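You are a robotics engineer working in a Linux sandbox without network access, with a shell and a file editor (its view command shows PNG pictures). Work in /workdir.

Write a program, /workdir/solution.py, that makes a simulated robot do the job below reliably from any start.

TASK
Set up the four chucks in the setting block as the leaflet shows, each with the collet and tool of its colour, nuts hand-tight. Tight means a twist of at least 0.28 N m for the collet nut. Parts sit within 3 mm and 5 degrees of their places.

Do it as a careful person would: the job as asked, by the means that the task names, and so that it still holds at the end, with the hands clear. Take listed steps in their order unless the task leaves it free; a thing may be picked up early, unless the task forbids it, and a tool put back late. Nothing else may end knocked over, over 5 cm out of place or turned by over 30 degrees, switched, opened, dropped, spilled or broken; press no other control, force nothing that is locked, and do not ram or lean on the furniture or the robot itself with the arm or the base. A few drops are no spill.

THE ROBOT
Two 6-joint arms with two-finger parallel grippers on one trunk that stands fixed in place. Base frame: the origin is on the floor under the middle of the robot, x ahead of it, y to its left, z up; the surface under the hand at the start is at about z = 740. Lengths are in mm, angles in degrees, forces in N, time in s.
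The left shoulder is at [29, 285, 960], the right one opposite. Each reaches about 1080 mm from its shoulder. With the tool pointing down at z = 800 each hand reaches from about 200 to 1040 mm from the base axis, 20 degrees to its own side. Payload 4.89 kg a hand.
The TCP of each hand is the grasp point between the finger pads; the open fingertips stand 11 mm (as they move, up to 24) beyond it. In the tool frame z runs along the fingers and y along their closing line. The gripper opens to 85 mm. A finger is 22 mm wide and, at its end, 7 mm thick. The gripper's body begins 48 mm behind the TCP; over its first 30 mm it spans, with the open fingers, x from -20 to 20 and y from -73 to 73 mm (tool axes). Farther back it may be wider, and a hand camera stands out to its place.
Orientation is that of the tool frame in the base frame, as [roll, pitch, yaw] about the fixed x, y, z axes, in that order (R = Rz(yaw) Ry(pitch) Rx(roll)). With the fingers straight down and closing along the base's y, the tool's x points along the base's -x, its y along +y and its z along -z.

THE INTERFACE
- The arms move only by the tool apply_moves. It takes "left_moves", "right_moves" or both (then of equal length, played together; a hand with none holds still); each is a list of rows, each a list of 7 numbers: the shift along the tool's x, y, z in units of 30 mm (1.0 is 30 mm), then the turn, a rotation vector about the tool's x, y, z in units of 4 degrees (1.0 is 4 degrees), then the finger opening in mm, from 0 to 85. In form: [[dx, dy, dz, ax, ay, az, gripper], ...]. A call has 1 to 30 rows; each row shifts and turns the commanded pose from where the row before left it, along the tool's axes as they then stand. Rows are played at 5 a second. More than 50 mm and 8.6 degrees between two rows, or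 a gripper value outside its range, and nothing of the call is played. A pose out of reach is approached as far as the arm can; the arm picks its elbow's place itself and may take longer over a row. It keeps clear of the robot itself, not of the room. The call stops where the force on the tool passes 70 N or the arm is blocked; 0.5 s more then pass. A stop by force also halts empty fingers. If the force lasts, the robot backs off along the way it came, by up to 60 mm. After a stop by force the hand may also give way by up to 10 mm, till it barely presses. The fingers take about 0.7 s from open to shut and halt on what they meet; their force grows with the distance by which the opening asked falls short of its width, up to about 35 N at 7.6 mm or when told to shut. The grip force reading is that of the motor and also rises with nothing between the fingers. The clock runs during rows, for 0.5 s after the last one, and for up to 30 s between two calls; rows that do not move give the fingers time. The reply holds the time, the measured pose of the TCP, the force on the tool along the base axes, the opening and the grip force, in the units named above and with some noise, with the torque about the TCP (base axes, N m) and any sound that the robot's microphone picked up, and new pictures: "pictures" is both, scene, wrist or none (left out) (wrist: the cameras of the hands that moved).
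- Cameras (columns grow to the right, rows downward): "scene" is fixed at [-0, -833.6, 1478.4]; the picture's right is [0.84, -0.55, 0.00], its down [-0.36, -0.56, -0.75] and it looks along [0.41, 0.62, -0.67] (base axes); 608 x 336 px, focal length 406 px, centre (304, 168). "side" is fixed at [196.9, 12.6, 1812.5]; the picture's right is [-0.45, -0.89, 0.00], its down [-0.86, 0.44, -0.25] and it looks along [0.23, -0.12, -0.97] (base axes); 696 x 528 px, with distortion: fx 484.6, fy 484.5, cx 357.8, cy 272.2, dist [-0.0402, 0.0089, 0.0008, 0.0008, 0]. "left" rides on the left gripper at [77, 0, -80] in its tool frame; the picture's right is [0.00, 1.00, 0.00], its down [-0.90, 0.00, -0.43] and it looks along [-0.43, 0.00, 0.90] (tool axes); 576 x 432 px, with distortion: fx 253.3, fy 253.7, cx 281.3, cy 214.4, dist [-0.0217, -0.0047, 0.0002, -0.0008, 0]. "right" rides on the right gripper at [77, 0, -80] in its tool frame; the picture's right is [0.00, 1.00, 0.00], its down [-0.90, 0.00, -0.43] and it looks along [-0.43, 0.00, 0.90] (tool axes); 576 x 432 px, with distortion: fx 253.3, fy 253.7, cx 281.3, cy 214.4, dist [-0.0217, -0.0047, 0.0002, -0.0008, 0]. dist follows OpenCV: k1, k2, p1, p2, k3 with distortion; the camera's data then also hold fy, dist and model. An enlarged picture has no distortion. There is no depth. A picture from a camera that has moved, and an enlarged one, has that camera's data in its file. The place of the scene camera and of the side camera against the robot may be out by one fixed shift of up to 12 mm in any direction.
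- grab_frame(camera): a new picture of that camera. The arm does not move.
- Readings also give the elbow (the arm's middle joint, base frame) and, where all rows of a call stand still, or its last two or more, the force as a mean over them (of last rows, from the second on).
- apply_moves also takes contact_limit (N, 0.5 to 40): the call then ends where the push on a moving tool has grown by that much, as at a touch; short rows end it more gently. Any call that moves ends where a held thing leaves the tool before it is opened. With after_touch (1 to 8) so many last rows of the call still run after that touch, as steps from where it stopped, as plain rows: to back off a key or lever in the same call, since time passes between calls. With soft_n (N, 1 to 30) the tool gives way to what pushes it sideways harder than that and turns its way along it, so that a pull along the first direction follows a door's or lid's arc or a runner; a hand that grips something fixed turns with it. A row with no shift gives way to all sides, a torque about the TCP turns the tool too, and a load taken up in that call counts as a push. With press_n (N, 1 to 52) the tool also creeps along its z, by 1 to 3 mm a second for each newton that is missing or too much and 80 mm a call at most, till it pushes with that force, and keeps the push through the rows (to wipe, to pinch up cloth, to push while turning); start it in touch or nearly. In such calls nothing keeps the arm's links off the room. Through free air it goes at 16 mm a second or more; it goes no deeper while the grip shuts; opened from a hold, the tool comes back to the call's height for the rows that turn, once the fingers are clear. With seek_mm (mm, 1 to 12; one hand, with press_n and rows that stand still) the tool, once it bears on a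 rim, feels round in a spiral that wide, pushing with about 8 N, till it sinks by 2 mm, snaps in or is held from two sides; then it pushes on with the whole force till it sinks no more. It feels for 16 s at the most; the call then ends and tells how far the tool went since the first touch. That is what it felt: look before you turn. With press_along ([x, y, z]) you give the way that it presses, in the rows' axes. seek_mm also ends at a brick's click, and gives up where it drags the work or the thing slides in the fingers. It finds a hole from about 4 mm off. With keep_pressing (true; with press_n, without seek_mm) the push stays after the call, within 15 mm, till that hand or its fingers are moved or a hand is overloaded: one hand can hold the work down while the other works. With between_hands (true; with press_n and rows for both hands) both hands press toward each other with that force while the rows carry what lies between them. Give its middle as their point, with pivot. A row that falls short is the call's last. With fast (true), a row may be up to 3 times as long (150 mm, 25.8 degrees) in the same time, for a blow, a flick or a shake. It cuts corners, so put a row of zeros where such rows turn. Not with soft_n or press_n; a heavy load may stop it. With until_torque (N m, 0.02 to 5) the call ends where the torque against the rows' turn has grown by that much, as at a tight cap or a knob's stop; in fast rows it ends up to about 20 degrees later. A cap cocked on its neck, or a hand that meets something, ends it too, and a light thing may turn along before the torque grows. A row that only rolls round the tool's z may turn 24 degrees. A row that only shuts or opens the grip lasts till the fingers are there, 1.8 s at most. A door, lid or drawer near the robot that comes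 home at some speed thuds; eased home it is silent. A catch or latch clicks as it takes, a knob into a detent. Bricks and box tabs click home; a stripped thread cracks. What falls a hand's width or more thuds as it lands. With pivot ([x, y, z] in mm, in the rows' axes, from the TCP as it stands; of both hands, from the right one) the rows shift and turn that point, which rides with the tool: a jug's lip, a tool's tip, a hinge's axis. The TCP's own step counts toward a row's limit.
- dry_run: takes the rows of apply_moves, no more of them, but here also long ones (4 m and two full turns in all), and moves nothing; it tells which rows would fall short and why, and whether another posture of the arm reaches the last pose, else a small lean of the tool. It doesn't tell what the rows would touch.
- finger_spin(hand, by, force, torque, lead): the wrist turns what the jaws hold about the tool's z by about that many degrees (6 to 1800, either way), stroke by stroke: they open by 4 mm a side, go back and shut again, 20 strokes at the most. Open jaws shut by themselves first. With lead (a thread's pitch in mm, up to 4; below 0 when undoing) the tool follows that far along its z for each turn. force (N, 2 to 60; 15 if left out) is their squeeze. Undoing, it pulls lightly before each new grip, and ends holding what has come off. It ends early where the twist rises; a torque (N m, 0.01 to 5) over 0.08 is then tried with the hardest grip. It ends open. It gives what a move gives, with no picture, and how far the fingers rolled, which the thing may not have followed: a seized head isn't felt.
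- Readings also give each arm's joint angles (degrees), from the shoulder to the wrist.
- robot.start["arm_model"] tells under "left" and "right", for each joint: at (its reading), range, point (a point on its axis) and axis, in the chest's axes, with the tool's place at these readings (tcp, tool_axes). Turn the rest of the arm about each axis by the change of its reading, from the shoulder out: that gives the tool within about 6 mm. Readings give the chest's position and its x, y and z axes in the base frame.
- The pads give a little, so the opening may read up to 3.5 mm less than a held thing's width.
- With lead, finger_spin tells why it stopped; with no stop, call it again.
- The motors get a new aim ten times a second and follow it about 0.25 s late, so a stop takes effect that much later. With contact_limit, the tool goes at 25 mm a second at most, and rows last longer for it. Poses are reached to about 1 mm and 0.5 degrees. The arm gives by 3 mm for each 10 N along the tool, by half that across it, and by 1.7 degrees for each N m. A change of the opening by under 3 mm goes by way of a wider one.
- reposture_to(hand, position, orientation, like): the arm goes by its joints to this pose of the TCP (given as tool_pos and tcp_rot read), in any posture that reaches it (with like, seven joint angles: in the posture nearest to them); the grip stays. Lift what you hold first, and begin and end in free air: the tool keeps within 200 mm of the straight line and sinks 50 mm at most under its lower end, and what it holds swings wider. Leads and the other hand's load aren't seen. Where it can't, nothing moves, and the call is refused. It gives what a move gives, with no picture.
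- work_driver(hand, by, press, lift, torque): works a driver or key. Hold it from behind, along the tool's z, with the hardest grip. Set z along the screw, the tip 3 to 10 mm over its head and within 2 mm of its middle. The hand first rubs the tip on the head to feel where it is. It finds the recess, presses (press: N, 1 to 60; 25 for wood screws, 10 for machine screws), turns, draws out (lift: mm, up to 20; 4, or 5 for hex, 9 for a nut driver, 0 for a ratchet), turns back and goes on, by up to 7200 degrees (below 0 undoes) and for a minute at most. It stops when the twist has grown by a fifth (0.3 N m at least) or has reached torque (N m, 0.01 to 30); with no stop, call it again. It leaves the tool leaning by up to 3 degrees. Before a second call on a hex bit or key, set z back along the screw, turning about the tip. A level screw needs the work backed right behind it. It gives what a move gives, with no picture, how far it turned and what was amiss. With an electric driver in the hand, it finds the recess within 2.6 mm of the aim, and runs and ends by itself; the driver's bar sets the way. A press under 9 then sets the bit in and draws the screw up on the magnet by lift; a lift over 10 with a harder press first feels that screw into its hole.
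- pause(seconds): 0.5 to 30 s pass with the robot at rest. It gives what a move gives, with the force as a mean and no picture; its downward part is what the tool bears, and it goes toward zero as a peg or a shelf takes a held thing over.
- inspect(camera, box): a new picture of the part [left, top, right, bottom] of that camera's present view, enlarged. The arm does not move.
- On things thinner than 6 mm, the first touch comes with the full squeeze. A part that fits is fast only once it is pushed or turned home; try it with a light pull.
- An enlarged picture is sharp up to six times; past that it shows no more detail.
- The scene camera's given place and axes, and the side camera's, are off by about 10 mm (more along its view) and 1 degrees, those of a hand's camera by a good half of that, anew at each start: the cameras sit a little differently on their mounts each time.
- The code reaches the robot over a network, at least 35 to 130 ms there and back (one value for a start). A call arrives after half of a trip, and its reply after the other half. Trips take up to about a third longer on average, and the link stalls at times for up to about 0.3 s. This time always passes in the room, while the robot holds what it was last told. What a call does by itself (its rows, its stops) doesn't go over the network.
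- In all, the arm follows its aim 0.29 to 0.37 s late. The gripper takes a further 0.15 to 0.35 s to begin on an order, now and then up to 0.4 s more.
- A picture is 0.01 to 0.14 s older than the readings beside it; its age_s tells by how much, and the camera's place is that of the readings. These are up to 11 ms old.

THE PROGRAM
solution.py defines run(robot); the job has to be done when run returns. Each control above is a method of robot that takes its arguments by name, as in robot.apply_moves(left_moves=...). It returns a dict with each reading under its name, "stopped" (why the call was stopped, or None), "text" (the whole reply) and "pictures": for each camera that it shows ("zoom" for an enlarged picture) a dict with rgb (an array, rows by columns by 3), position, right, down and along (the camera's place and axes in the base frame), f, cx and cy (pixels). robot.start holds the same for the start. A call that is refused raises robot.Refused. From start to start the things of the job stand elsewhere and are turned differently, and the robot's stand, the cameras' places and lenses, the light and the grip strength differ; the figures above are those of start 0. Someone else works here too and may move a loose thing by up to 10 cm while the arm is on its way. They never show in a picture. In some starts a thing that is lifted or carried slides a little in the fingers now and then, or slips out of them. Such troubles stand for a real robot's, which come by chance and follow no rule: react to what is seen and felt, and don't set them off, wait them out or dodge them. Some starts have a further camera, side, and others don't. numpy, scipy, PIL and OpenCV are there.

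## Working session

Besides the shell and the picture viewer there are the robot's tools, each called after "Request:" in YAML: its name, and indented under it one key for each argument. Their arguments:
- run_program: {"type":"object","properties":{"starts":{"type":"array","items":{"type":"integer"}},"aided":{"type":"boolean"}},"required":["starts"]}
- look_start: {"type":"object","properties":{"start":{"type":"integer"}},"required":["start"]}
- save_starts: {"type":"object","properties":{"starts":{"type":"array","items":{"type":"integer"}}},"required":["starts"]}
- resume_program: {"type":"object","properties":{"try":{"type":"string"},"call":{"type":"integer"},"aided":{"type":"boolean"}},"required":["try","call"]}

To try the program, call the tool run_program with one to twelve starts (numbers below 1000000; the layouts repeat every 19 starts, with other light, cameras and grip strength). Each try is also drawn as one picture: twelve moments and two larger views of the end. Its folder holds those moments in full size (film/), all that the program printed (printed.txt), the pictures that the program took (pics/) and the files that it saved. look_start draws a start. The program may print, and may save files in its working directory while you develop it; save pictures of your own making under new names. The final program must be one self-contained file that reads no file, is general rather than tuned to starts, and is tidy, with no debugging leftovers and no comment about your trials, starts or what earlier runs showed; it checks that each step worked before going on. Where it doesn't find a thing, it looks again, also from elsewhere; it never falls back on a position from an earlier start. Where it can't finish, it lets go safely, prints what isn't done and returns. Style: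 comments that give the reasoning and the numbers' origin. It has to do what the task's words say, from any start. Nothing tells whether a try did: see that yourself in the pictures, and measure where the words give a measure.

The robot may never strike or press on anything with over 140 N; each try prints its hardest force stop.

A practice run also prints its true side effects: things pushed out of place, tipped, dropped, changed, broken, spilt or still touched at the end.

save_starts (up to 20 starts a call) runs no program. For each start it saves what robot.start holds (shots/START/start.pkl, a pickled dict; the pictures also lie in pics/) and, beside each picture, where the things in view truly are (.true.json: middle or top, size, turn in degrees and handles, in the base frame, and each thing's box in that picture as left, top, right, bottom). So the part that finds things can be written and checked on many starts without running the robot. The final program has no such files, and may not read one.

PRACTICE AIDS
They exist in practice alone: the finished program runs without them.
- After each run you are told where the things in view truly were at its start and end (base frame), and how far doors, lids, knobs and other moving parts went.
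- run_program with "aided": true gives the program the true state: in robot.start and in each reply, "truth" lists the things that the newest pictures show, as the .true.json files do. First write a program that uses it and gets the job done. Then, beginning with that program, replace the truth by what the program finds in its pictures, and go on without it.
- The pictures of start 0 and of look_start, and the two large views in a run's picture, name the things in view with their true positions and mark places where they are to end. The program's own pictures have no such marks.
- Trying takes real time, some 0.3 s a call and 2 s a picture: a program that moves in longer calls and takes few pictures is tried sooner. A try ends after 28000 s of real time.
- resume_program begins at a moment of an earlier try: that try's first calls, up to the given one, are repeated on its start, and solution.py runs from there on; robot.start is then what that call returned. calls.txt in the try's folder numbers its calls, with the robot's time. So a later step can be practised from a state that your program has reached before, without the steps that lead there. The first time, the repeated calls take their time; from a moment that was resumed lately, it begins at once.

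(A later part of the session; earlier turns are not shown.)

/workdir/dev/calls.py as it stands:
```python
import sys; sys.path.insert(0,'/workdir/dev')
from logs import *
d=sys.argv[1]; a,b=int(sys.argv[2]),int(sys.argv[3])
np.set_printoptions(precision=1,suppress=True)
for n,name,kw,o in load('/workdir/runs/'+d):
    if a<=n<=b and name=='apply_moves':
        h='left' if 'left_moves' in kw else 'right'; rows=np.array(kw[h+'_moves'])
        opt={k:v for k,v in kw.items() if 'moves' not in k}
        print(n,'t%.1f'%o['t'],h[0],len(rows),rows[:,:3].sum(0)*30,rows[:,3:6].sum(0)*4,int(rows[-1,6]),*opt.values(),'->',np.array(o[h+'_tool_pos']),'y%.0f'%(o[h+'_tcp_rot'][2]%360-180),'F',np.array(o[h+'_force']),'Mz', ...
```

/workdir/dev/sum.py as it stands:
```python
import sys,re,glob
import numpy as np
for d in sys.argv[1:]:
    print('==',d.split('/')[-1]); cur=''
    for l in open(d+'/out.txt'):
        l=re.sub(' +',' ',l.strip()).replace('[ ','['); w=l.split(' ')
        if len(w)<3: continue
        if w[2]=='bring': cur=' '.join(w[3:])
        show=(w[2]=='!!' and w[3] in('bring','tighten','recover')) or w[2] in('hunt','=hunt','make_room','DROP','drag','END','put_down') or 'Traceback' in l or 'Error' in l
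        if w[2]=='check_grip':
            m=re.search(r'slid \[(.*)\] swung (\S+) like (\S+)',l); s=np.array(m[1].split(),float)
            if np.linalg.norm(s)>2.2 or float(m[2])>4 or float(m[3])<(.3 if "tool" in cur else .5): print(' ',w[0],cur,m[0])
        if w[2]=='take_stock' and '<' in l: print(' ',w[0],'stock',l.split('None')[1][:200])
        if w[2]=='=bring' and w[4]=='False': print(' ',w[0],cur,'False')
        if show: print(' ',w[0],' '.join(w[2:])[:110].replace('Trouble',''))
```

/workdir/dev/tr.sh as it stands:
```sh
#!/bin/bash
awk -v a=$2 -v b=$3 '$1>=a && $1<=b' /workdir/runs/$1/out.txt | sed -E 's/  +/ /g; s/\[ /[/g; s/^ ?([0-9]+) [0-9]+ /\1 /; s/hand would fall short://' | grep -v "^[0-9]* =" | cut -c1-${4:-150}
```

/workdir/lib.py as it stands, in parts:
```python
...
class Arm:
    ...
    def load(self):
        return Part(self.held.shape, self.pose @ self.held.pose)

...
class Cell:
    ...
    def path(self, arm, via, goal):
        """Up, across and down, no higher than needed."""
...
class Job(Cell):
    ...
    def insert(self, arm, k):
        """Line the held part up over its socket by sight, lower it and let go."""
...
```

Request:
run_program:
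  starts: [229,234,236,237,240,242,232,246,233,243]

```text
start 229: the program ran to its end; ended at 2582 s after 2003 calls; force stops 0; side effects: none; picture: runs/015_start229/film.png
truly, at the start (base frame, mm): red-ringed chuck middle [425.0, 322.0, 797.0], turned 106.0 degrees; red collet middle [479.0, -281.0, 757.0], turned -10.0 degrees; red-collared touch stylus middle [390.0, -408.0, 788.0], turned -90.0 degrees; yellow-ringed chuck middle [387.0, -138.0, 797.0], turned -13.0 degrees; yellow collet middle [287.0, -127.0, 757.0], turned 166.0 degrees; yellow-collared twist drill middle [390.0, -366.0, 793.0], turned -90.0 degrees; green-ringed chuck middle [292.0, 341.0, 797.0], turned 112.0 degrees; green collet middle [228.0, -361.0, 757.0], turned 0.0 degrees; green-collared reamer middle [390.0, -282.0, 791.0], turned -90.0 degrees; blue-ringed chuck middle [361.0, -38.0, 797.0], turned -33.0 degrees; blue collet middle [404.0, -221.0, 757.0], turned 11.0 degrees; blue-collared countersink middle [452.0, -347.0, 780.0], turned 179.0 degrees; collet nut middle [285.0, -43.0, 752.0], turned 97.0 degrees; collet nut middle [361.0, 79.0, 752.0], turned -56.0 degrees; collet nut middle [339.0, -221.0, 752.0], turned -150.0 degrees; collet nut middle [530.0, -341.0, 752.0], turned 97.0 degrees
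truly, at the end (base frame, mm): red-ringed chuck middle [480.0, 47.0, 803.0], turned 89.0 degrees; red collet middle [480.0, 48.0, 854.0], turned -57.0 degrees; red-collared touch stylus middle [480.0, 48.0, 882.0], turned -105.0 degrees; yellow-ringed chuck middle [480.0, -31.0, 803.0], turned -91.0 degrees; yellow collet middle [480.0, -31.0, 854.0], turned 164.0 degrees; yellow-collared twist drill middle [480.0, -31.0, 887.0], turned -16.0 degrees; green-ringed chuck middle [480.0, -109.0, 803.0], turned -90.0 degrees; green collet middle [479.0, -109.0, 854.0], turned 33.0 degrees; green-collared reamer middle [479.0, -109.0, 885.0], turned -74.0 degrees; blue-ringed chuck middle [480.0, -187.0, 803.0], turned -91.0 degrees; blue collet middle [480.0, -187.0, 854.0], turned 15.0 degrees; blue-collared countersink middle [426.0, -160.0, 749.0], turned 32.0 degrees; collet nut middle [480.0, -31.0, 865.0], turned 97.0 degrees; collet nut middle [480.0, 47.0, 865.0], turned -99.0 degrees; collet nut middle [480.0, -109.0, 865.0], turned 165.0 degrees; collet nut middle [480.0, -187.0, 865.0], turned 157.0 degrees
T3: dev drop of green chuck
T4: the blue collet is no longer where it was
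T4: dev drop of blue collet
T1: dev drop of nut
T1: dev drop of red tool
T2: dev drop of yellow tool
T4: dev drop of blue tool
T4: the blue tool slipped out of the fingers
T4: the blue tool lies out of the fingers' reach
T4: the blue tool lies out of the fingers' reach
T4: the blue tool lies out of the fingers' reach
T4: the blue tool lies out of the fingers' reach
T1 (red): done
T2 (yellow): done
T3 (green): done
T4 (blue): not done: tool, tightening

start 234: the program ran to its end; ended at 3057 s after 2425 calls; force stops 2, the hardest at 95 N; side effects: swing clamp leaflet was pushed out of place; picture: runs/015_start234/film.png
truly, at the start (base frame, mm): red-ringed chuck middle [411.0, -134.0, 797.0], turned -34.0 degrees; red collet middle [352.0, -425.0, 757.0], turned 12.0 degrees; red-collared touch stylus middle [490.0, -558.0, 788.0], turned -90.0 degrees; yellow-ringed chuck middle [395.0, 175.0, 797.0], turned 22.0 degrees; yellow collet middle [339.0, -377.0, 757.0], turned -102.0 degrees; yellow-collared twist drill middle [490.0, -516.0, 793.0], turned -90.0 degrees; green-ringed chuck middle [513.0, -248.0, 797.0], turned -73.0 degrees; green collet middle [336.0, -234.0, 757.0], turned -6.0 degrees; green-collared reamer middle [490.0, -432.0, 791.0], turned -90.0 degrees; blue-ringed chuck middle [555.0, 211.0, 797.0], turned 134.0 degrees; blue collet middle [686.0, -533.0, 757.0], turned -178.0 degrees; blue-collared countersink middle [503.0, -188.0, 780.0], turned -11.0 degrees; collet nut middle [354.0, 34.0, 752.0], turned -1.0 degrees; collet nut middle [719.0, 84.0, 752.0], turned -11.0 degrees; collet nut middle [613.0, -20.0, 752.0], turned 100.0 degrees; collet nut middle [454.0, -346.0, 752.0], turned 84.0 degrees
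truly, at the end (base frame, mm): red-ringed chuck middle [580.0, -104.0, 803.0], turned -89.0 degrees; red collet middle [580.0, -103.0, 854.0], turned 88.0 degrees; red-collared touch stylus middle [490.0, -558.0, 788.0], turned -90.0 degrees; yellow-ringed chuck middle [0.0, -203.0, 64.0], turned 143.0 degrees; yellow collet middle [339.0, -377.0, 757.0], turned -102.0 degrees; yellow-collared twist drill middle [490.0, -516.0, 793.0], turned -90.0 degrees; green-ringed chuck middle [502.0, -324.0, 761.0], turned -90.0 degrees; green collet middle [336.0, -234.0, 757.0], turned -6.0 degrees; green-collared reamer middle [490.0, -432.0, 791.0], turned -91.0 degrees; blue-ringed chuck middle [580.0, -337.0, 803.0], turned 90.0 degrees; blue collet middle [580.0, -337.0, 854.0], turned 106.0 degrees; blue-collared countersink middle [580.0, -337.0, 877.0], turned -164.0 degrees; collet nut middle [354.0, 34.0, 752.0], turned -1.0 degrees; collet nut middle [719.0, 84.0, 752.0], turned -11.0 degrees; collet nut middle [423.0, -221.0, 761.0], turned -30.0 degrees; collet nut middle [580.0, -337.0, 865.0], turned 83.0 degrees
T2: dev drop of yellow chuck
T2: something is in the way of the yellow chuck
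T3: something is in the way of the green chuck
T3: the left arm was stopped on its way
T3: the left arm was stopped on its way
T2: something is in the way of the yellow chuck
T2: the left arm was stopped on its way
T2: the yellow chuck is nowhere to be seen
T3: something is in the way of the green chuck
T3: something is in the way of the green chuck
T2: the yellow chuck is nowhere to be seen
T2: something is in the way of the yellow chuck
T3: something is in the way of the green chuck
T3: something is in the way of the green chuck
T1: dev drop of red collet
T1: the left arm was stopped on its way
T1: the left arm was stopped on its way
T1: dev drop of nut
T1: the left arm was stopped on its way
T1: the right arm was stopped on its way
T1: the nut is no longer where it was
T1: the nut slipped out of the fingers
T1: the nut slipped out of the fingers
T4: dev drop of blue tool
T1 (red): not done: nut, tool, tightening
T2 (yellow): not done: chuck, collet, nut, tool, tightening
T3 (green): not done: chuck, collet, nut, tool, tightening
T4 (blue): done

start 236: the program ran to its end; ended at 2336 s after 1928 calls; force stops 0; side effects: none; picture: runs/015_start236/film.png
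truly, at the start (base frame, mm): red-ringed chuck middle [535.0, 136.0, 797.0], turned 45.0 degrees; red collet middle [379.0, -501.0, 757.0], turned 175.0 degrees; red-collared touch stylus middle [390.0, -458.0, 788.0], turned -90.0 degrees; yellow-ringed chuck middle [413.0, 253.0, 797.0], turned 129.0 degrees; yellow collet middle [320.0, -214.0, 757.0], turned -87.0 degrees; yellow-collared twist drill middle [390.0, -416.0, 793.0], turned -90.0 degrees; green-ringed chuck middle [356.0, 4.0, 797.0], turned 119.0 degrees; green collet middle [517.0, -331.0, 757.0], turned 134.0 degrees; green-collared reamer middle [390.0, -332.0, 791.0], turned -90.0 degrees; blue-ringed chuck middle [346.0, -78.0, 797.0], turned 180.0 degrees; blue collet middle [254.0, 18.0, 757.0], turned -170.0 degrees; blue-collared countersink middle [287.0, -517.0, 780.0], turned 48.0 degrees; collet nut middle [254.0, -134.0, 752.0], turned -154.0 degrees; collet nut middle [386.0, -233.0, 752.0], turned -165.0 degrees; collet nut middle [241.0, -416.0, 752.0], turned 161.0 degrees; collet nut middle [264.0, -221.0, 752.0], turned 154.0 degrees
truly, at the end (base frame, mm): red-ringed chuck middle [480.0, -4.0, 803.0], turned -90.0 degrees; red collet middle [481.0, -3.0, 854.0], turned 51.0 degrees; red-collared touch stylus middle [481.0, -3.0, 882.0], turned -166.0 degrees; yellow-ringed chuck middle [480.0, -82.0, 803.0], turned 89.0 degrees; yellow collet middle [480.0, -81.0, 854.0], turned -88.0 degrees; yellow-collared twist drill middle [480.0, -82.0, 887.0], turned -25.0 degrees; green-ringed chuck middle [480.0, -159.0, 803.0], turned 89.0 degrees; green collet middle [480.0, -160.0, 854.0], turned 90.0 degrees; green-collared reamer middle [480.0, -160.0, 885.0], turned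 -135.0 degrees; blue-ringed chuck middle [480.0, -238.0, 803.0], turned 89.0 degrees; blue collet middle [480.0, -238.0, 854.0], turned 171.0 degrees; blue-collared countersink middle [480.0, -238.0, 877.0], turned 35.0 degrees; collet nut middle [480.0, -82.0, 865.0], turned -136.0 degrees; collet nut middle [480.0, -4.0, 865.0], turned -132.0 degrees; collet nut middle [480.0, -238.0, 865.0], turned -166.0 degrees; collet nut middle [480.0, -159.0, 865.0], turned -136.0 degrees
T3: dev drop of green chuck
T4: the blue chuck slipped out of the fingers
T1: dev drop of red collet
T1: dev drop of nut
T3: the nut slipped out of the fingers
T1: dev drop of red tool
T2: dev drop of yellow tool
T4: the blue tool slipped out of the fingers
T4: dev drop of blue tool
T4: the fingers did not close on the blue tool
T4: the blue tool lies out of the fingers' reach
T4: the blue tool lies out of the fingers' reach
T1 (red): done
T2 (yellow): done
T3 (green): done
T4 (blue): done

start 237: the program ran to its end; ended at 1692 s after 1342 calls; force stops 0; side effects: none; picture: runs/015_start237/film.png
truly, at the start (base frame, mm): red-ringed chuck middle [503.0, 397.0, 797.0], turned 69.0 degrees; red collet middle [285.0, -319.0, 757.0], turned 11.0 degrees; red-collared touch stylus middle [440.0, -408.0, 788.0], turned -90.0 degrees; yellow-ringed chuck middle [321.0, -21.0, 797.0], turned -150.0 degrees; yellow collet middle [374.0, -93.0, 757.0], turned -99.0 degrees; yellow-collared twist drill middle [440.0, -366.0, 793.0], turned -90.0 degrees; green-ringed chuck middle [392.0, 334.0, 797.0], turned -67.0 degrees; green collet middle [523.0, -403.0, 757.0], turned -111.0 degrees; green-collared reamer middle [440.0, -282.0, 791.0], turned -90.0 degrees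; blue-ringed chuck middle [443.0, -58.0, 797.0], turned 51.0 degrees; blue collet middle [516.0, -297.0, 757.0], turned -155.0 degrees; blue-collared countersink middle [603.0, -396.0, 780.0], turned 49.0 degrees; collet nut middle [628.0, 193.0, 752.0], turned -74.0 degrees; collet nut middle [299.0, -136.0, 752.0], turned -35.0 degrees; collet nut middle [361.0, 72.0, 752.0], turned -39.0 degrees; collet nut middle [430.0, -164.0, 752.0], turned -32.0 degrees
truly, at the end (base frame, mm): red-ringed chuck middle [530.0, 47.0, 803.0], turned -90.0 degrees; red collet middle [531.0, 47.0, 854.0], turned 30.0 degrees; red-collared touch stylus middle [531.0, 47.0, 882.0], turned 163.0 degrees; yellow-ringed chuck middle [530.0, -31.0, 803.0], turned 89.0 degrees; yellow collet middle [530.0, -30.0, 854.0], turned -34.0 degrees; yellow-collared twist drill middle [530.0, -30.0, 887.0], turned -45.0 degrees; green-ringed chuck middle [530.0, -109.0, 803.0], turned 89.0 degrees; green collet middle [530.0, -109.0, 854.0], turned -115.0 degrees; green-collared reamer middle [530.0, -109.0, 885.0], turned -136.0 degrees; blue-ringed chuck middle [530.0, -187.0, 803.0], turned -90.0 degrees; blue collet middle [529.0, -187.0, 854.0], turned -150.0 degrees; blue-collared countersink middle [529.0, -187.0, 877.0], turned -158.0 degrees; collet nut middle [530.0, -187.0, 865.0], turned -105.0 degrees; collet nut middle [530.0, -109.0, 865.0], turned -41.0 degrees; collet nut middle [530.0, 47.0, 865.0], turned -75.0 degrees; collet nut middle [530.0, -31.0, 865.0], turned -16.0 degrees
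T3: dev drop of green chuck
T4: dev drop of blue collet
T1: dev drop of nut
T1: dev drop of red tool
T3: dev drop of green tool
T4: dev drop of blue tool
T1 (red): done
T2 (yellow): done
T3 (green): done
T4 (blue): done

start 240: the program ran to its end; ended at 2084 s after 1582 calls; force stops 0; side effects: none; picture: runs/015_start240/film.png
truly, at the start (base frame, mm): red-ringed chuck middle [450.0, 4.0, 797.0], turned 15.0 degrees; red collet middle [296.0, -194.0, 757.0], turned -153.0 degrees; red-collared touch stylus middle [440.0, -408.0, 788.0], turned -90.0 degrees; yellow-ringed chuck middle [537.0, 208.0, 797.0], turned 121.0 degrees; yellow collet middle [321.0, -298.0, 757.0], turned 119.0 degrees; yellow-collared twist drill middle [440.0, -366.0, 793.0], turned -90.0 degrees; green-ringed chuck middle [298.0, -73.0, 797.0], turned 154.0 degrees; green collet middle [408.0, -56.0, 757.0], turned 23.0 degrees; green-collared reamer middle [440.0, -282.0, 791.0], turned -90.0 degrees; blue-ringed chuck middle [359.0, 61.0, 797.0], turned 162.0 degrees; blue collet middle [504.0, -385.0, 757.0], turned -113.0 degrees; blue-collared countersink middle [487.0, -230.0, 780.0], turned 162.0 degrees; collet nut middle [441.0, -120.0, 752.0], turned -38.0 degrees; collet nut middle [494.0, -294.0, 752.0], turned -37.0 degrees; collet nut middle [400.0, -218.0, 752.0], turned -102.0 degrees; collet nut middle [369.0, -114.0, 752.0], turned 94.0 degrees
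truly, at the end (base frame, mm): red-ringed chuck middle [530.0, 47.0, 803.0], turned -90.0 degrees; red collet middle [530.0, 46.0, 854.0], turned 97.0 degrees; red-collared touch stylus middle [529.0, 46.0, 882.0], turned -3.0 degrees; yellow-ringed chuck middle [530.0, -32.0, 803.0], turned 90.0 degrees; yellow collet middle [530.0, -32.0, 854.0], turned 147.0 degrees; yellow-collared twist drill middle [530.0, -32.0, 887.0], turned 74.0 degrees; green-ringed chuck middle [530.0, -109.0, 803.0], turned 90.0 degrees; green collet middle [530.0, -108.0, 854.0], turned 23.0 degrees; green-collared reamer middle [530.0, -108.0, 885.0], turned -82.0 degrees; blue-ringed chuck middle [530.0, -188.0, 803.0], turned 89.0 degrees; blue collet middle [530.0, -187.0, 854.0], turned -98.0 degrees; blue-collared countersink middle [530.0, -187.0, 877.0], turned 52.0 degrees; collet nut middle [530.0, 47.0, 865.0], turned -46.0 degrees; collet nut middle [530.0, -188.0, 865.0], turned -41.0 degrees; collet nut middle [530.0, -109.0, 865.0], turned -74.0 degrees; collet nut middle [530.0, -32.0, 865.0], turned 98.0 degrees
T4: dev drop of blue chuck
T1: dev drop of red collet
T1: dev drop of nut
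T2: dev drop of yellow tool
T3: dev drop of green tool
T4: dev drop of blue tool
T1 (red): done
T2 (yellow): done
T3 (green): done
T4 (blue): done

start 242: the program ran to its end; ended at 2434 s after 2084 calls; force stops 0; side effects: none; picture: runs/015_start242/film.png
truly, at the start (base frame, mm): red-ringed chuck middle [707.0, 192.0, 797.0], turned -16.0 degrees; red collet middle [407.0, -36.0, 757.0], turned 69.0 degrees; red-collared touch stylus middle [540.0, -408.0, 788.0], turned -90.0 degrees; yellow-ringed chuck middle [418.0, 354.0, 797.0], turned 145.0 degrees; yellow collet middle [525.0, -486.0, 757.0], turned 87.0 degrees; yellow-collared twist drill middle [540.0, -366.0, 793.0], turned -90.0 degrees; green-ringed chuck middle [705.0, 113.0, 797.0], turned 114.0 degrees; green collet middle [546.0, -47.0, 757.0], turned -3.0 degrees; green-collared reamer middle [540.0, -282.0, 791.0], turned -90.0 degrees; blue-ringed chuck middle [565.0, 21.0, 797.0], turned 69.0 degrees; blue collet middle [631.0, -474.0, 757.0], turned -117.0 degrees; blue-collared countersink middle [528.0, -159.0, 780.0], turned -43.0 degrees; collet nut middle [438.0, -134.0, 752.0], turned 114.0 degrees; collet nut middle [383.0, 155.0, 752.0], turned 175.0 degrees; collet nut middle [467.0, 24.0, 752.0], turned -79.0 degrees; collet nut middle [698.0, -318.0, 752.0], turned 61.0 degrees
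truly, at the end (base frame, mm): red-ringed chuck middle [630.0, 48.0, 803.0], turned -91.0 degrees; red collet middle [631.0, 48.0, 854.0], turned 67.0 degrees; red-collared touch stylus middle [631.0, 48.0, 882.0], turned 0.0 degrees; yellow-ringed chuck middle [630.0, -31.0, 803.0], turned 90.0 degrees; yellow collet middle [629.0, -31.0, 854.0], turned 150.0 degrees; yellow-collared twist drill middle [629.0, -31.0, 887.0], turned 45.0 degrees; green-ringed chuck middle [630.0, -109.0, 803.0], turned 90.0 degrees; green collet middle [630.0, -110.0, 854.0], turned -2.0 degrees; green-collared reamer middle [630.0, -110.0, 885.0], turned -4.0 degrees; blue-ringed chuck middle [630.0, -187.0, 803.0], turned -90.0 degrees; blue collet middle [630.0, -187.0, 854.0], turned -63.0 degrees; blue-collared countersink middle [630.0, -187.0, 879.0], turned 37.0 degrees; collet nut middle [630.0, -31.0, 865.0], turned 133.0 degrees; collet nut middle [630.0, -187.0, 868.0], turned 162.0 degrees; collet nut middle [630.0, 48.0, 865.0], turned -76.0 degrees; collet nut middle [630.0, -109.0, 865.0], turned 92.0 degrees
T3: dev drop of green chuck
T4: dev drop of blue collet
T4: the blue collet cannot be brought to its socket in this grip
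T1: the nut slipped out of the fingers
T1: dev drop of nut
T2: dev drop of yellow tool
T4: dev drop of blue tool
T3: dev drop of green tool
T1 (red): done
T2 (yellow): done
T3 (green): done
T4 (blue): not done: tool, tightening

start 232: the program ran to its end; ended at 2614 s after 2277 calls; force stops 0; side effects: none; picture: runs/015_start232/film.png
truly, at the start (base frame, mm): red-ringed chuck middle [562.0, 215.0, 797.0], turned 126.0 degrees; red collet middle [420.0, -327.0, 757.0], turned -12.0 degrees; red-collared touch stylus middle [440.0, -508.0, 788.0], turned -90.0 degrees; yellow-ringed chuck middle [295.0, 53.0, 797.0], turned 122.0 degrees; yellow collet middle [506.0, -424.0, 757.0], turned -13.0 degrees; yellow-collared twist drill middle [440.0, -466.0, 793.0], turned -90.0 degrees; green-ringed chuck middle [573.0, 52.0, 797.0], turned 67.0 degrees; green collet middle [273.0, -284.0, 757.0], turned 150.0 degrees; green-collared reamer middle [440.0, -382.0, 791.0], turned -90.0 degrees; blue-ringed chuck middle [345.0, -25.0, 760.0], turned 9.0 degrees; blue collet middle [452.0, -242.0, 757.0], turned -170.0 degrees; blue-collared countersink middle [443.0, -175.0, 780.0], turned 128.0 degrees; collet nut middle [339.0, -98.0, 752.0], turned 20.0 degrees; collet nut middle [375.0, -182.0, 752.0], turned 57.0 degrees; collet nut middle [296.0, -207.0, 752.0], turned -132.0 degrees; collet nut middle [425.0, -95.0, 752.0], turned -168.0 degrees
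truly, at the end (base frame, mm): red-ringed chuck middle [530.0, -53.0, 803.0], turned 90.0 degrees; red collet middle [529.0, -53.0, 854.0], turned 79.0 degrees; red-collared touch stylus middle [529.0, -53.0, 882.0], turned -163.0 degrees; yellow-ringed chuck middle [530.0, -131.0, 803.0], turned 90.0 degrees; yellow collet middle [471.0, -203.0, 751.0], turned -13.0 degrees; yellow-collared twist drill middle [440.0, -466.0, 793.0], turned -90.0 degrees; green-ringed chuck middle [530.0, -208.0, 803.0], turned 91.0 degrees; green collet middle [530.0, -208.0, 854.0], turned 176.0 degrees; green-collared reamer middle [643.0, -123.0, 748.0], turned -17.0 degrees; blue-ringed chuck middle [530.0, -287.0, 803.0], turned -90.0 degrees; blue collet middle [530.0, -287.0, 854.0], turned 175.0 degrees; blue-collared countersink middle [530.0, -287.0, 877.0], turned 110.0 degrees; collet nut middle [334.0, -109.0, 752.0], turned 32.0 degrees; collet nut middle [530.0, -208.0, 865.0], turned 69.0 degrees; collet nut middle [530.0, -287.0, 865.0], turned -116.0 degrees; collet nut middle [530.0, -53.0, 865.0], turned -163.0 degrees
T1: something is in the way of the red chuck
T3: dev drop of green chuck
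T4: the blue chuck slipped out of the fingers
T2: dev drop of yellow collet
T2: something is in the way of the yellow collet
T2: something is in the way of the yellow collet
T2: something is in the way of the yellow collet
T2: something is in the way of the yellow collet
T2: something is in the way of the yellow collet
T1: dev drop of nut
T1: dev drop of red tool
T3: dev drop of green tool
T4: dev drop of blue tool
T3: the green tool lies out of the fingers' reach
T3: the green tool lies out of the fingers' reach
T3: the green tool lies out of the fingers' reach
T3: the green tool lies out of the fingers' reach
T3: the green tool lies out of the fingers' reach
T1 (red): done
T2 (yellow): not done: collet, nut, tool, tightening
T3 (green): not done: tool, tightening
T4 (blue): done

start 246: the program ran to its end; ended at 1861 s after 1371 calls; force stops 0; side effects: none; picture: runs/015_start246/film.png
truly, at the start (base frame, mm): red-ringed chuck middle [786.0, 142.0, 797.0], turned 119.0 degrees; red collet middle [740.0, -355.0, 757.0], turned 105.0 degrees; red-collared touch stylus middle [640.0, -408.0, 788.0], turned -90.0 degrees; yellow-ringed chuck middle [504.0, 90.0, 797.0], turned 34.0 degrees; yellow collet middle [618.0, -162.0, 757.0], turned 28.0 degrees; yellow-collared twist drill middle [640.0, -366.0, 793.0], turned -90.0 degrees; green-ringed chuck middle [648.0, 351.0, 760.0], turned 168.0 degrees; green collet middle [491.0, -41.0, 757.0], turned 119.0 degrees; green-collared reamer middle [640.0, -282.0, 791.0], turned -90.0 degrees; blue-ringed chuck middle [615.0, 24.0, 760.0], turned 84.0 degrees; blue collet middle [630.0, -215.0, 757.0], turned -16.0 degrees; blue-collared countersink middle [760.0, -288.0, 780.0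], turned 87.0 degrees; collet nut middle [531.0, -136.0, 752.0], turned 113.0 degrees; collet nut middle [613.0, -75.0, 752.0], turned -92.0 degrees; collet nut middle [569.0, -15.0, 752.0], turned -77.0 degrees; collet nut middle [496.0, -320.0, 752.0], turned -149.0 degrees
truly, at the end (base frame, mm): red-ringed chuck middle [730.0, 47.0, 803.0], turned 90.0 degrees; red collet middle [730.0, 47.0, 854.0], turned -162.0 degrees; red-collared touch stylus middle [730.0, 47.0, 882.0], turned 0.0 degrees; yellow-ringed chuck middle [730.0, -31.0, 803.0], turned -91.0 degrees; yellow collet middle [730.0, -31.0, 854.0], turned 42.0 degrees; yellow-collared twist drill middle [730.0, -31.0, 887.0], turned 108.0 degrees; green-ringed chuck middle [730.0, -109.0, 803.0], turned -91.0 degrees; green collet middle [730.0, -109.0, 854.0], turned 120.0 degrees; green-collared reamer middle [729.0, -110.0, 885.0], turned -33.0 degrees; blue-ringed chuck middle [730.0, -187.0, 803.0], turned -90.0 degrees; blue collet middle [730.0, -187.0, 854.0], turned 52.0 degrees; blue-collared countersink middle [730.0, -187.0, 877.0], turned 6.0 degrees; collet nut middle [730.0, -109.0, 865.0], turned 106.0 degrees; collet nut middle [730.0, 47.0, 865.0], turned -75.0 degrees; collet nut middle [730.0, -31.0, 865.0], turned -76.0 degrees; collet nut middle [730.0, -187.0, 865.0], turned -135.0 degrees
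T1: dev drop of red chuck
T4: dev drop of blue collet
T1: dev drop of nut
T1: the left arm was stopped on its way
T2: dev drop of yellow tool
T3: dev drop of green tool
T4: dev drop of blue tool
T4: the blue tool is not where it seemed to be
T1 (red): done
T2 (yellow): done
T3 (green): done
T4 (blue): done

start 233: the program ran to its end; ended at 2558 s after 2093 calls; force stops 0; side effects: none; picture: runs/015_start233/film.png
truly, at the start (base frame, mm): red-ringed chuck middle [533.0, 105.0, 797.0], turned 14.0 degrees; red collet middle [319.0, -274.0, 757.0], turned -112.0 degrees; red-collared touch stylus middle [390.0, -508.0, 788.0], turned -90.0 degrees; yellow-ringed chuck middle [453.0, 273.0, 797.0], turned -152.0 degrees; yellow collet middle [227.0, -309.0, 757.0], turned 83.0 degrees; yellow-collared twist drill middle [390.0, -466.0, 793.0], turned -90.0 degrees; green-ringed chuck middle [367.0, -137.0, 760.0], turned -90.0 degrees; green collet middle [298.0, -577.0, 757.0], turned 39.0 degrees; green-collared reamer middle [390.0, -382.0, 791.0], turned -90.0 degrees; blue-ringed chuck middle [267.0, -207.0, 797.0], turned -34.0 degrees; blue collet middle [519.0, -380.0, 757.0], turned -79.0 degrees; blue-collared countersink middle [593.0, -548.0, 780.0], turned -15.0 degrees; collet nut middle [319.0, -66.0, 752.0], turned 39.0 degrees; collet nut middle [390.0, -276.0, 752.0], turned 56.0 degrees; collet nut middle [395.0, -46.0, 752.0], turned 167.0 degrees; collet nut middle [260.0, 17.0, 752.0], turned -116.0 degrees
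truly, at the end (base frame, mm): red-ringed chuck middle [480.0, -53.0, 803.0], turned -90.0 degrees; red collet middle [479.0, -54.0, 854.0], turned -112.0 degrees; red-collared touch stylus middle [431.0, -19.0, 746.0], turned -8.0 degrees; yellow-ringed chuck middle [480.0, -131.0, 803.0], turned 89.0 degrees; yellow collet middle [480.0, -131.0, 854.0], turned 100.0 degrees; yellow-collared twist drill middle [353.0, -410.0, 747.0], turned -5.0 degrees; green-ringed chuck middle [480.0, -209.0, 803.0], turned 89.0 degrees; green collet middle [480.0, -209.0, 854.0], turned 147.0 degrees; green-collared reamer middle [480.0, -209.0, 885.0], turned -121.0 degrees; blue-ringed chuck middle [480.0, -287.0, 803.0], turned -91.0 degrees; blue collet middle [480.0, -287.0, 854.0], turned -52.0 degrees; blue-collared countersink middle [480.0, -287.0, 877.0], turned 92.0 degrees; collet nut middle [480.0, -209.0, 865.0], turned 45.0 degrees; collet nut middle [480.0, -131.0, 865.0], turned 86.0 degrees; collet nut middle [480.0, -53.0, 865.0], turned -177.0 degrees; collet nut middle [480.0, -287.0, 865.0], turned -116.0 degrees
T1: dev drop of red chuck
T3: dev drop of green collet
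T1: dev drop of nut
T1: dev drop of red tool
T2: dev drop of yellow tool
T4: dev drop of blue tool
T1: the red tool lies out of the fingers' reach
T1: the red tool lies out of the fingers' reach
T1: the red tool lies out of the fingers' reach
T2: the yellow tool lies out of the fingers' reach
T2: the yellow tool lies out of the fingers' reach
T1: the red tool lies out of the fingers' reach
T1: the red tool lies out of the fingers' reach
T2: the yellow tool lies out of the fingers' reach
T2: the yellow tool lies out of the fingers' reach
T1 (red): not done: tool, tightening
T2 (yellow): not done: tool, tightening
T3 (green): done
T4 (blue): done

start 243: the program ran to its end; ended at 1907 s after 1564 calls; force stops 0; side effects: none; picture: runs/015_start243/film.png
truly, at the start (base frame, mm): red-ringed chuck middle [529.0, 208.0, 797.0], turned 81.0 degrees; red collet middle [241.0, -642.0, 757.0], turned 148.0 degrees; red-collared touch stylus middle [390.0, -558.0, 788.0], turned -90.0 degrees; yellow-ringed chuck middle [533.0, -3.0, 797.0], turned 176.0 degrees; yellow collet middle [318.0, -158.0, 757.0], turned -148.0 degrees; yellow-collared twist drill middle [390.0, -516.0, 793.0], turned -90.0 degrees; green-ringed chuck middle [558.0, 107.0, 797.0], turned 11.0 degrees; green collet middle [374.0, -187.0, 757.0], turned 37.0 degrees; green-collared reamer middle [390.0, -432.0, 791.0], turned -90.0 degrees; blue-ringed chuck middle [318.0, 230.0, 797.0], turned -169.0 degrees; blue collet middle [248.0, -470.0, 757.0], turned 164.0 degrees; blue-collared countersink middle [259.0, -351.0, 780.0], turned 76.0 degrees; collet nut middle [324.0, -75.0, 752.0], turned -74.0 degrees; collet nut middle [417.0, -266.0, 752.0], turned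 -81.0 degrees; collet nut middle [393.0, -374.0, 752.0], turned -12.0 degrees; collet nut middle [316.0, -252.0, 752.0], turned -34.0 degrees
truly, at the end (base frame, mm): red-ringed chuck middle [480.0, -103.0, 803.0], turned 89.0 degrees; red collet middle [480.0, -103.0, 854.0], turned 39.0 degrees; red-collared touch stylus middle [481.0, -103.0, 882.0], turned 5.0 degrees; yellow-ringed chuck middle [480.0, -181.0, 803.0], turned 89.0 degrees; yellow collet middle [480.0, -181.0, 854.0], turned -93.0 degrees; yellow-collared twist drill middle [480.0, -181.0, 887.0], turned -68.0 degrees; green-ringed chuck middle [480.0, -259.0, 803.0], turned -91.0 degrees; green collet middle [480.0, -259.0, 854.0], turned 49.0 degrees; green-collared reamer middle [480.0, -259.0, 885.0], turned -104.0 degrees; blue-ringed chuck middle [480.0, -337.0, 803.0], turned 90.0 degrees; blue collet middle [480.0, -337.0, 854.0], turned -147.0 degrees; blue-collared countersink middle [360.0, -372.0, 749.0], turned -86.0 degrees; collet nut middle [480.0, -103.0, 865.0], turned -119.0 degrees; collet nut middle [480.0, -181.0, 865.0], turned -46.0 degrees; collet nut middle [480.0, -259.0, 865.0], turned -15.0 degrees; collet nut middle [480.0, -337.0, 865.0], turned -15.0 degrees
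T2: dev drop of yellow chuck
T1: dev drop of red collet
T1: dev drop of nut
T1: dev drop of red tool
T2: dev drop of yellow tool
T4: dev drop of blue tool
T4: something is in the way of the blue tool
T4: something is in the way of the blue tool
T4: something is in the way of the blue tool
T4: something is in the way of the blue tool
T4: something is in the way of the blue tool
T1 (red): done
T2 (yellow): done
T3 (green): done
T4 (blue): not done: tool, tightening
```

```bash
cd /workdir && cp lib.py bak/lib_015.py && python3 dev/sum.py runs/015_start234 | cut -c1-170 | head -60; python3 - <<'E'
import sys; sys.path.insert(0,'/workdir/dev')
from logs import *
import glob
for d in sorted(glob.glob('/workdir/runs/015_*')):
    for n,name,kw,o in load(d):
        if name=='apply_moves' and o['stopped'] and not any(k in kw for k in('contact_limit','until_torque')) and 'left the tool' not in o['stopped']:
            h='left' if 'left_moves' in kw else 'right'
            print(d[-3:],n,h,o[h+'_tool_pos'],o['stopped'][:150])
E
```

```text
== 015_start234
  180 DROP <yellow chuck [547.8 -177.5 835.1] t0.2@-51> 13 19
  182 !! bring ('dev drop of yellow chuck')
  258 stock  15: <green chuck [503.3 -267.4 760.4] t90.1@-91> <blue tool [483.9 -148.9 742.3] t82.2@-40> <yellow chuck [366.6 -106.9 854.3] l0@-128 y-0> cpu20
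  310 make_room <yellow chuck [366.5 -107. 853.9] l0@164 y-0> [24]
  310 drag <yellow chuck [366.5 -107. 853.9] l0@164 y-0>
  321 !! bring ('something is in the way of the yellow chuck')
  396 stock  14: <blue tool [481.9 -152.6 741.2] t80.4@-35> <green chuck [503.5 -267.7 760.5] t89.6@-91> <yellow chuck [366.7 -106.9 854.7] l0@47 y0> cpu17
  411 !! bring ('something is in the way of the green chuck')
  484 hunt yellow chuck [32]
  501 !! recover ('the left arm was stopped on its way')
  512 !! bring ('the left arm was stopped on its way')
  586 stock  14: <blue tool [481.4 -151.6 744.8] t84.3@-36> <green chuck [503.3 -267. 761.2] t90.7@-91> <yellow chuck [366.8 -107. 854.9] l0@66 y0> cpu15
  598 make_room <yellow chuck [366.7 -107.1 853.7] l0@155 y0> [24]
  598 drag <yellow chuck [366.7 -107.1 853.7] l0@155 y0>
  609 !! bring ('something is in the way of the yellow chuck')
  684 hunt yellow chuck [32]
  701 !! recover ('the left arm was stopped on its way')
  701 !! bring ('the yellow chuck is nowhere to be seen')
  775 stock  14: <blue tool [481.6 -151.5 744.6] t83.7@-36> <green chuck [503.3 -267.4 760.5] t90.0@-91> <yellow chuck [366.6 -106.8 854.3] l0@-116 y-0> cpu17
  792 !! bring ('something is in the way of the green chuck')
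  865 stock  14: <blue tool [481.4 -151.8 745. ] t84.4@-36> <green chuck [503.4 -267.7 760.7] t89.6@-91> <yellow chuck [366.8 -106.9 854.7] l0@11 y0> cpu17
  881 !! bring ('something is in the way of the green chuck')
  954 hunt yellow chuck [32]
  981 =hunt -> False cpu17
  981 stock  13: <green chuck [503.5 -267.7 760.4] t89.9@-91> <blue tool [483.4 -150.1 741.4] t80.6@-38> cpu32
  981 !! bring ('the yellow chuck is nowhere to be seen')
  1055 stock  14: <green chuck [503.2 -267.4 760.8] t90.4@-91> <blue tool [484.2 -149.2 741.5] t80.8@-40> <yellow chuck [366.6 -107.1 854.7] l0@-125 y-0> cpu15
  1067 make_room <yellow chuck [366.7 -107. 853.8] l0@167 y-0> [24]
  1067 drag <yellow chuck [366.7 -107. 853.8] l0@167 y-0>
  1078 !! bring ('something is in the way of the yellow chuck')
  1153 stock  14: <blue tool [481.9 -151.7 744.4] t83.2@-36> <green chuck [503.5 -267.7 760.7] t89.8@-91> <yellow chuck [366.9 -106.8 854.8] l0@-29 y-0> cpu15
  1169 !! bring ('something is in the way of the green chuck')
  1242 hunt yellow chuck [32]
  1269 =hunt -> False cpu17
  1269 stock  13: <blue tool [482.6 -150.4 743. ] t82.0@-38> <green chuck [503.4 -267.5 760.7] t90.1@-91> cpu34
  1287 !! bring ('something is in the way of the green chuck')
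  1360 stock  14: <blue tool [481.4 -151.8 744.6] t84.3@-36> <green chuck [503.4 -267.4 760.2] t89.7@-91> <yellow chuck [366.6 -106.8 854.7] l0@78 y0> cpu12
  1371 DROP <red collet [432.5 -231.7 784.9] t2.0@175> 5 19
  1373 !! bring ('dev drop of red collet')
  1447 hunt yellow chuck [32]
  1464 !! recover ('the left arm was stopped on its way')
  1466 !! bring ('the left arm was stopped on its way')
  1540 stock  14: <green chuck [503.3 -267.4 760.6] t90.1@-91> <blue tool [483.8 -148.9 742.4] t82.4@-40> <yellow chuck [366.6 -107. 854.4] l0@-105 y-0> cpu17
  1598 DROP <nut [588.2 -74.8 886. ] t4.0@-68> 8 17
  1600 !! bring ('dev drop of nut')
  1609 !! recover ('the right arm was stopped on its way')
  1614 !! bring ('the nut is no longer where it was')
  1688 stock  12: <blue tool [482.1 -151.3 743.2] t82.0@-37> <green chuck [503.3 -267.8 760.4] t89.7@-91> <yellow chuck [366.5 -106.7 854.4] l0@-160 y-0> cpu12
  1746 make_room <nut [667.8 95.7 765.8] l0@-118 y180> [24]
  1761 put_down right
  1766 0 nut False
  1841 stock  11: <blue tool [481.3 -152.1 744.6] t83.9@-36> <green chuck [503.3 -267.3 760.4] t90.3@-91> <nut [420.2 -231.6 761.2] t90.0@59> <yellow chuck [366.7 -107.1 
  1860 !! bring ('the nut slipped out of the fingers')
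  1934 stock  11: <blue tool [481.8 -151.7 743.8] t83.0@-36> <green chuck [503.4 -267.6 760.4] t89.7@-91> <yellow chuck [366.8 -106.8 854.5] l0@24 y0> cpu14
  1937 make_room <nut [427.6 -222.2 766.2] l0@-130 y-180> [24]
  1948 put_down left
  1950 !! bring ('the nut slipped out of the fingers')
  2029 hunt yellow chuck [32]
  2059 =hunt -> False cpu18
234 1464 left [755.9, 256.5, 950.9] stopped in row 17 (left hand): the force on the tool passed its limit at 95 N (the readings are from after the stop); the commanded pose is now the me
234 1607 left [586.6, -63.0, 1014.7] stopped in row 3 (right hand): the force on the tool passed its limit at 70 N (the readings are from after the stop) (hand on the other arm); the comm
236 1920 right [479.9, -235.5, 942.6] stopped in row 2 (right hand): it sank and bears again, or is held from two sides; the commanded pose is now the measured one
```

View /workdir/runs/015_start234/film.png

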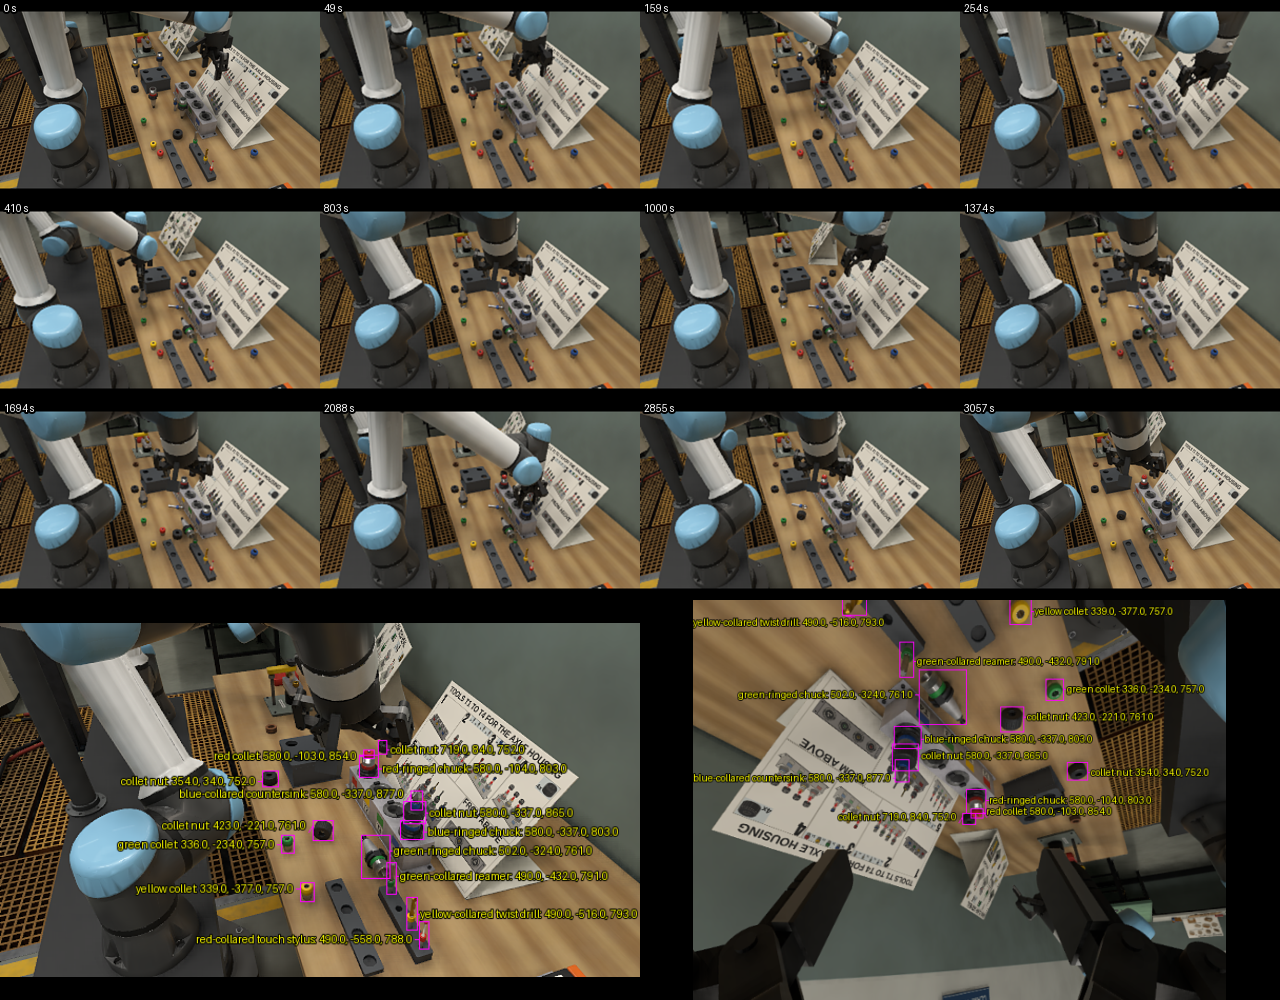

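```bash
cd /workdir && dev/tr.sh 015_start234 484 512 170 | head -30; python3 dev/calls.py 015_start234 494 512 | cut -c1-150; dev/tr.sh 015_start234 1447 1464 170 | tail -8; python3 dev/calls.py 015_start234 1457 1467 | cut -c1-150;  dev/tr.sh 015_start234 1586 1610 200; python3 dev/calls.py 015_start234 1598 1610 | cut -c1-150; grep -B6 -m1 "stopped on its way" runs/015_start246/out.txt | cut -c1-200
```

```text
484 hunt yellow chuck [32]
484 orient yellow chuck [544.6 -181.3 791. ] (, , ) -> (0.23, [621.3 -189.8 836.3] l51@-12 y-27) cpu2
484 orient yellow chuck [717.4 329.5 785. ] (, , ) -> (0.39, [710.2 272. 845.8] l38@-97 y171) 
484 orient yellow chuck [727.5 415. 839. ] (, ) -> (0.46, [678.4 348.5 834. ] l89@-124 y112) 
484 orient yellow chuck [534.1 -162.6 824. ] (, , ) -> (0.24, [609.9 -155.8 869.3] l49@10 y18) cpu2
484 orient yellow chuck [580.2 -181.1 837.4] (, , ) -> (0.27, [617.7 -210.6 902.4] l29@-48 y-96) cpu2
484 orient yellow chuck [580. -259.1 837.4] (, , ) -> (0.30, [553.8 -290.8 901.6] l23@-124 y120) cpu2
484 examine <yellow chuck [678.4 348.5 834. ] l89@-124 y112>
493 fit yellow chuck ([680.2 348.1 830.5] t90.7@56, 0.10)
493 orient yellow chuck [726.9 420.1 831.9] (, , ) -> (0.40, [653.5 421.4 847.8] l71@-175 y8) 
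493 fit yellow chuck ([653.5 421.2 848. ] l72@-175 y8, 0.21)
493 examine <yellow chuck [710.2 272. 845.8] l38@-97 y171>
501 !! examine Trouble('the left arm was stopped on its way')
501 !! hunt Trouble('the left arm was stopped on its way')
501 !! take_stock Trouble('the left arm was stopped on its way')
501 !! survey Trouble('the left arm was stopped on its way')
501 !! recover Trouble('the left arm was stopped on its way')
501 bring 2 green chuck
501 examine <green chuck [503.4 -267.3 760.6] t90.0@-91>
510 fit green chuck ([503.6 -267.6 761.1] t90.1@-91, 0.75)
510 orient green chuck [501.2 -353.7 760.5] (, , ) -> (0.78, [503.6 -267.6 761.1] t90.1@-91) 
510 fit green chuck ([503.6 -267.6 761.1] t90.1@-91, 0.75)
510 plans -> (Plan(right [500.7 -384.8 774. ] l30@-91 y-91 o46), Plan(right [500.7 -384.8 774. ] l30@-91 y-91 o39), Plan(right [497.7 -376. 775.9] l16@-141 y-90 o39)) 
512 !! bring Trouble('the left arm was stopped on its way')
512 recover 2 green chuck
495 t617.3 l 12 [61.1 29.5 49.7] [ 5.   0.  69.8] 85 -> [629.6 324.6 998.9] y0 F [ 0.6  0.7 -0.3] Mz 0.02 o 85.4 0.1  
498 t620.6 l 12 [32.9 -6.6 97.1] [ 14.3 -20.5 -71.2] 85 -> [630.9 295.4 896.4] y74 F [0.  0.3 0. ] Mz 0.02 o 85.4 0.0  
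501 t624.9 l 17 [  48.3 -225.5  -38.3] [-41.1 -10.5 -52. ] 85 -> [ 811.3  248.7 1007.6] y125 F [11.5  3.1 44. ] Mz -0.16 o 82.6 0.0  
503 t628.6 r 10 [-13.2 -28.6 223.3] [ -4.7  26.8 -14.6] 85 -> [ 486.3 -396.5  902.2] y70 F [-0.3  0.2  0.1] Mz 0.01 o 84.7 0.0  
506 t631.9 r 12 [-3.2 45.3  0.1] [ 5.   0.1 69.8] 85 -> [ 459.6 -355.2  902.4] y0 F [0.  1.2 0.1] Mz 0.01 o 84.7 0.1  
509 t635.3 r 12 [-2.7 45.2  0.1] [ 5.   0.  69.9] 85 -> [ 485.9 -314.9  902.9] y-70 F [ 0.5 -0.4 -0.4] Mz -0.02 o 84.7 0.0  
512 t644.3 l 26 [277.4  30.9 -89.9] [ 26.9  -2.2 181. ] 85 -> [ 414.8   17.6 1118.4] y-53 F [-0.3 -0.4  0.4] Mz 0.01 o 85.1 0.0  
1456 examine <yellow chuck [638.4 335. 869.7] l26@137 y-74>
1464 !! examine Trouble('the left arm was stopped on its way')
1464 !! hunt Trouble('the left arm was stopped on its way')
1464 !! take_stock Trouble('the left arm was stopped on its way')
1464 !! survey Trouble('the left arm was stopped on its way')
1464 !! recover Trouble('the left arm was stopped on its way')
1464 bring 0 red collet
1464 plans -> [6] 
1458 t1765.9 l 12 [ -8.4  90.8 125.4] [11.6 -6.6 69.4] 85 -> [599.4 312.6 927.2] y0 F [-0.2  0.3  0.4] Mz 0.0 o 85.3 0.1  
1461 t1769.2 l 12 [ -2.8 -45.    0.4] [ -5.   -0.  -69.8] 85 -> [627.7 273.  932. ] y71 F [ 0.7 -0.1  1. ] Mz 0.03 o 85.3 0.0  
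1464 t1773.8 l 17 [  46.5 -175.9    0.2] [-40.6 -11.9 -52.1] 85 -> [755.9 256.5 950.9] y123 F [-3.   0.6  4.8] Mz 0.46 o 84.6 0.0 stopped in row 17 (l
1466 t1782.0 l 28 [251.2  12.1 -96.1] [ 33.4  -9.3 184.5] 85 -> [ 409.7   21.4 1117.7] y-56 F [ 0.3  0.2 -0.6] Mz -0.04 o 85.2 0.0  
1590 fit nut ([612.7 -20.1 738.9] t0.1@-105, 0.76)
1590 take <nut [612.7 -20.1 738.9] t0.1@-105> Plan(left [610.9 -23.1 765.9] l15@60 y-120 o56)
1592 feel_to left 767.87 5 -> False [610.4 -25.4 767.6] l15@60 y-120 
1594 feel_to left 765.87 4 1.50 -> False [610.1 -23.1 766.6] l15@60 y-120 
1598 DROP <nut [588.2 -74.8 886. ] t4.0@-68> 8 17
1600 !! hover Trouble('dev drop of nut')
1600 !! bring Trouble('dev drop of nut')
1602 recover 0 nut
1607 !! height_over_seat Trouble('the left arm was stopped on its way')
1607 survey 
1609 !! survey Trouble('the right arm was stopped on its way')
1609 !! recover Trouble('the right arm was stopped on its way')
1609 bring 0 nut
1609 plans -> [6] 
1598 t1944.9 l 11 [ -82.7  -15.  -107.7] [-13.    3.4 -58.7] 49 -> [590.5 -79.6 912.5] y-60 F [ 0.2 -0.5  0. ] Mz -0.01 o 49.1 0.0  thud
1599 t1946.0 l 2 [ -5.8   0.4 -29.4] [0. 0. 0.] 0 -> [590.9 -78.5 943.5] y-60 F [ 0.2 -0.4 -0.3] Mz 0.01 o 0.0 32.3  
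1600 t1947.1 l 2 [0. 0. 0.] [0. 0. 0.] 0 -> [591.  -78.6 943.6] y-60 F [-0.5  0.5 -0.5] Mz 0.01 o 0.0 32.4  
1601 t1948.6 l 2 [0. 0. 0.] [0. 0. 0.] 10 -> [591.  -78.6 943.6] y-60 F [ 0.   0.4 -0.4] Mz 0.01 o 10.2 0.2  
1602 t1950.4 l 5 [-13.6   0.9 -68.7] [0. 0. 0.] 10 -> [ 591.8  -77.3 1013.4] y-60 F [-0.4  0.3 -0.2] Mz 0.01 o 10.2 0.1  
1604 t1954.0 r 14 [-201.5  231.5  212. ] [18.1 18.9 52.9] 85 -> [ 524.4 -102.4 1001.1] y-0 F [-11.   -8.6  -0.3] Mz 0.15 o 85.2 0.1  
1607 t1955.2 l 8 [ 127.8  -99.7 -150.4] [ -1.1 -20.3  -4.9] 85 -> [ 586.6  -63.  1014.7] y-57 F [ 10.5   1.3 -13.8] Mz -0.03 o 74.6 0.0 stopped in row
1609 t1958.1 r 10 [  99.4 -230.5  -51.5] [ 0.8 20.  -0. ] 85 -> [ 416.1 -328.4 1054.2] y1 F [0.1 0.  0.3] Mz 0.01 o 85.2 0.1  
 686  975    stroke  left 180 20 0.25 1.12 -> False  
 686  975   =start_nut -> left  
 691  980    fit nut ([728.9  47.3 852.9] t0.2@-58, 0.95)
 691  980    fit nut ([728.9  47.2 853. ] t0.2@-50, 0.94)
 691  980   height_over_seat  left 0 nut -> -3.09  
 691  980   survey 
 709  994    !! survey Trouble('the left arm was stopped on its way')
```

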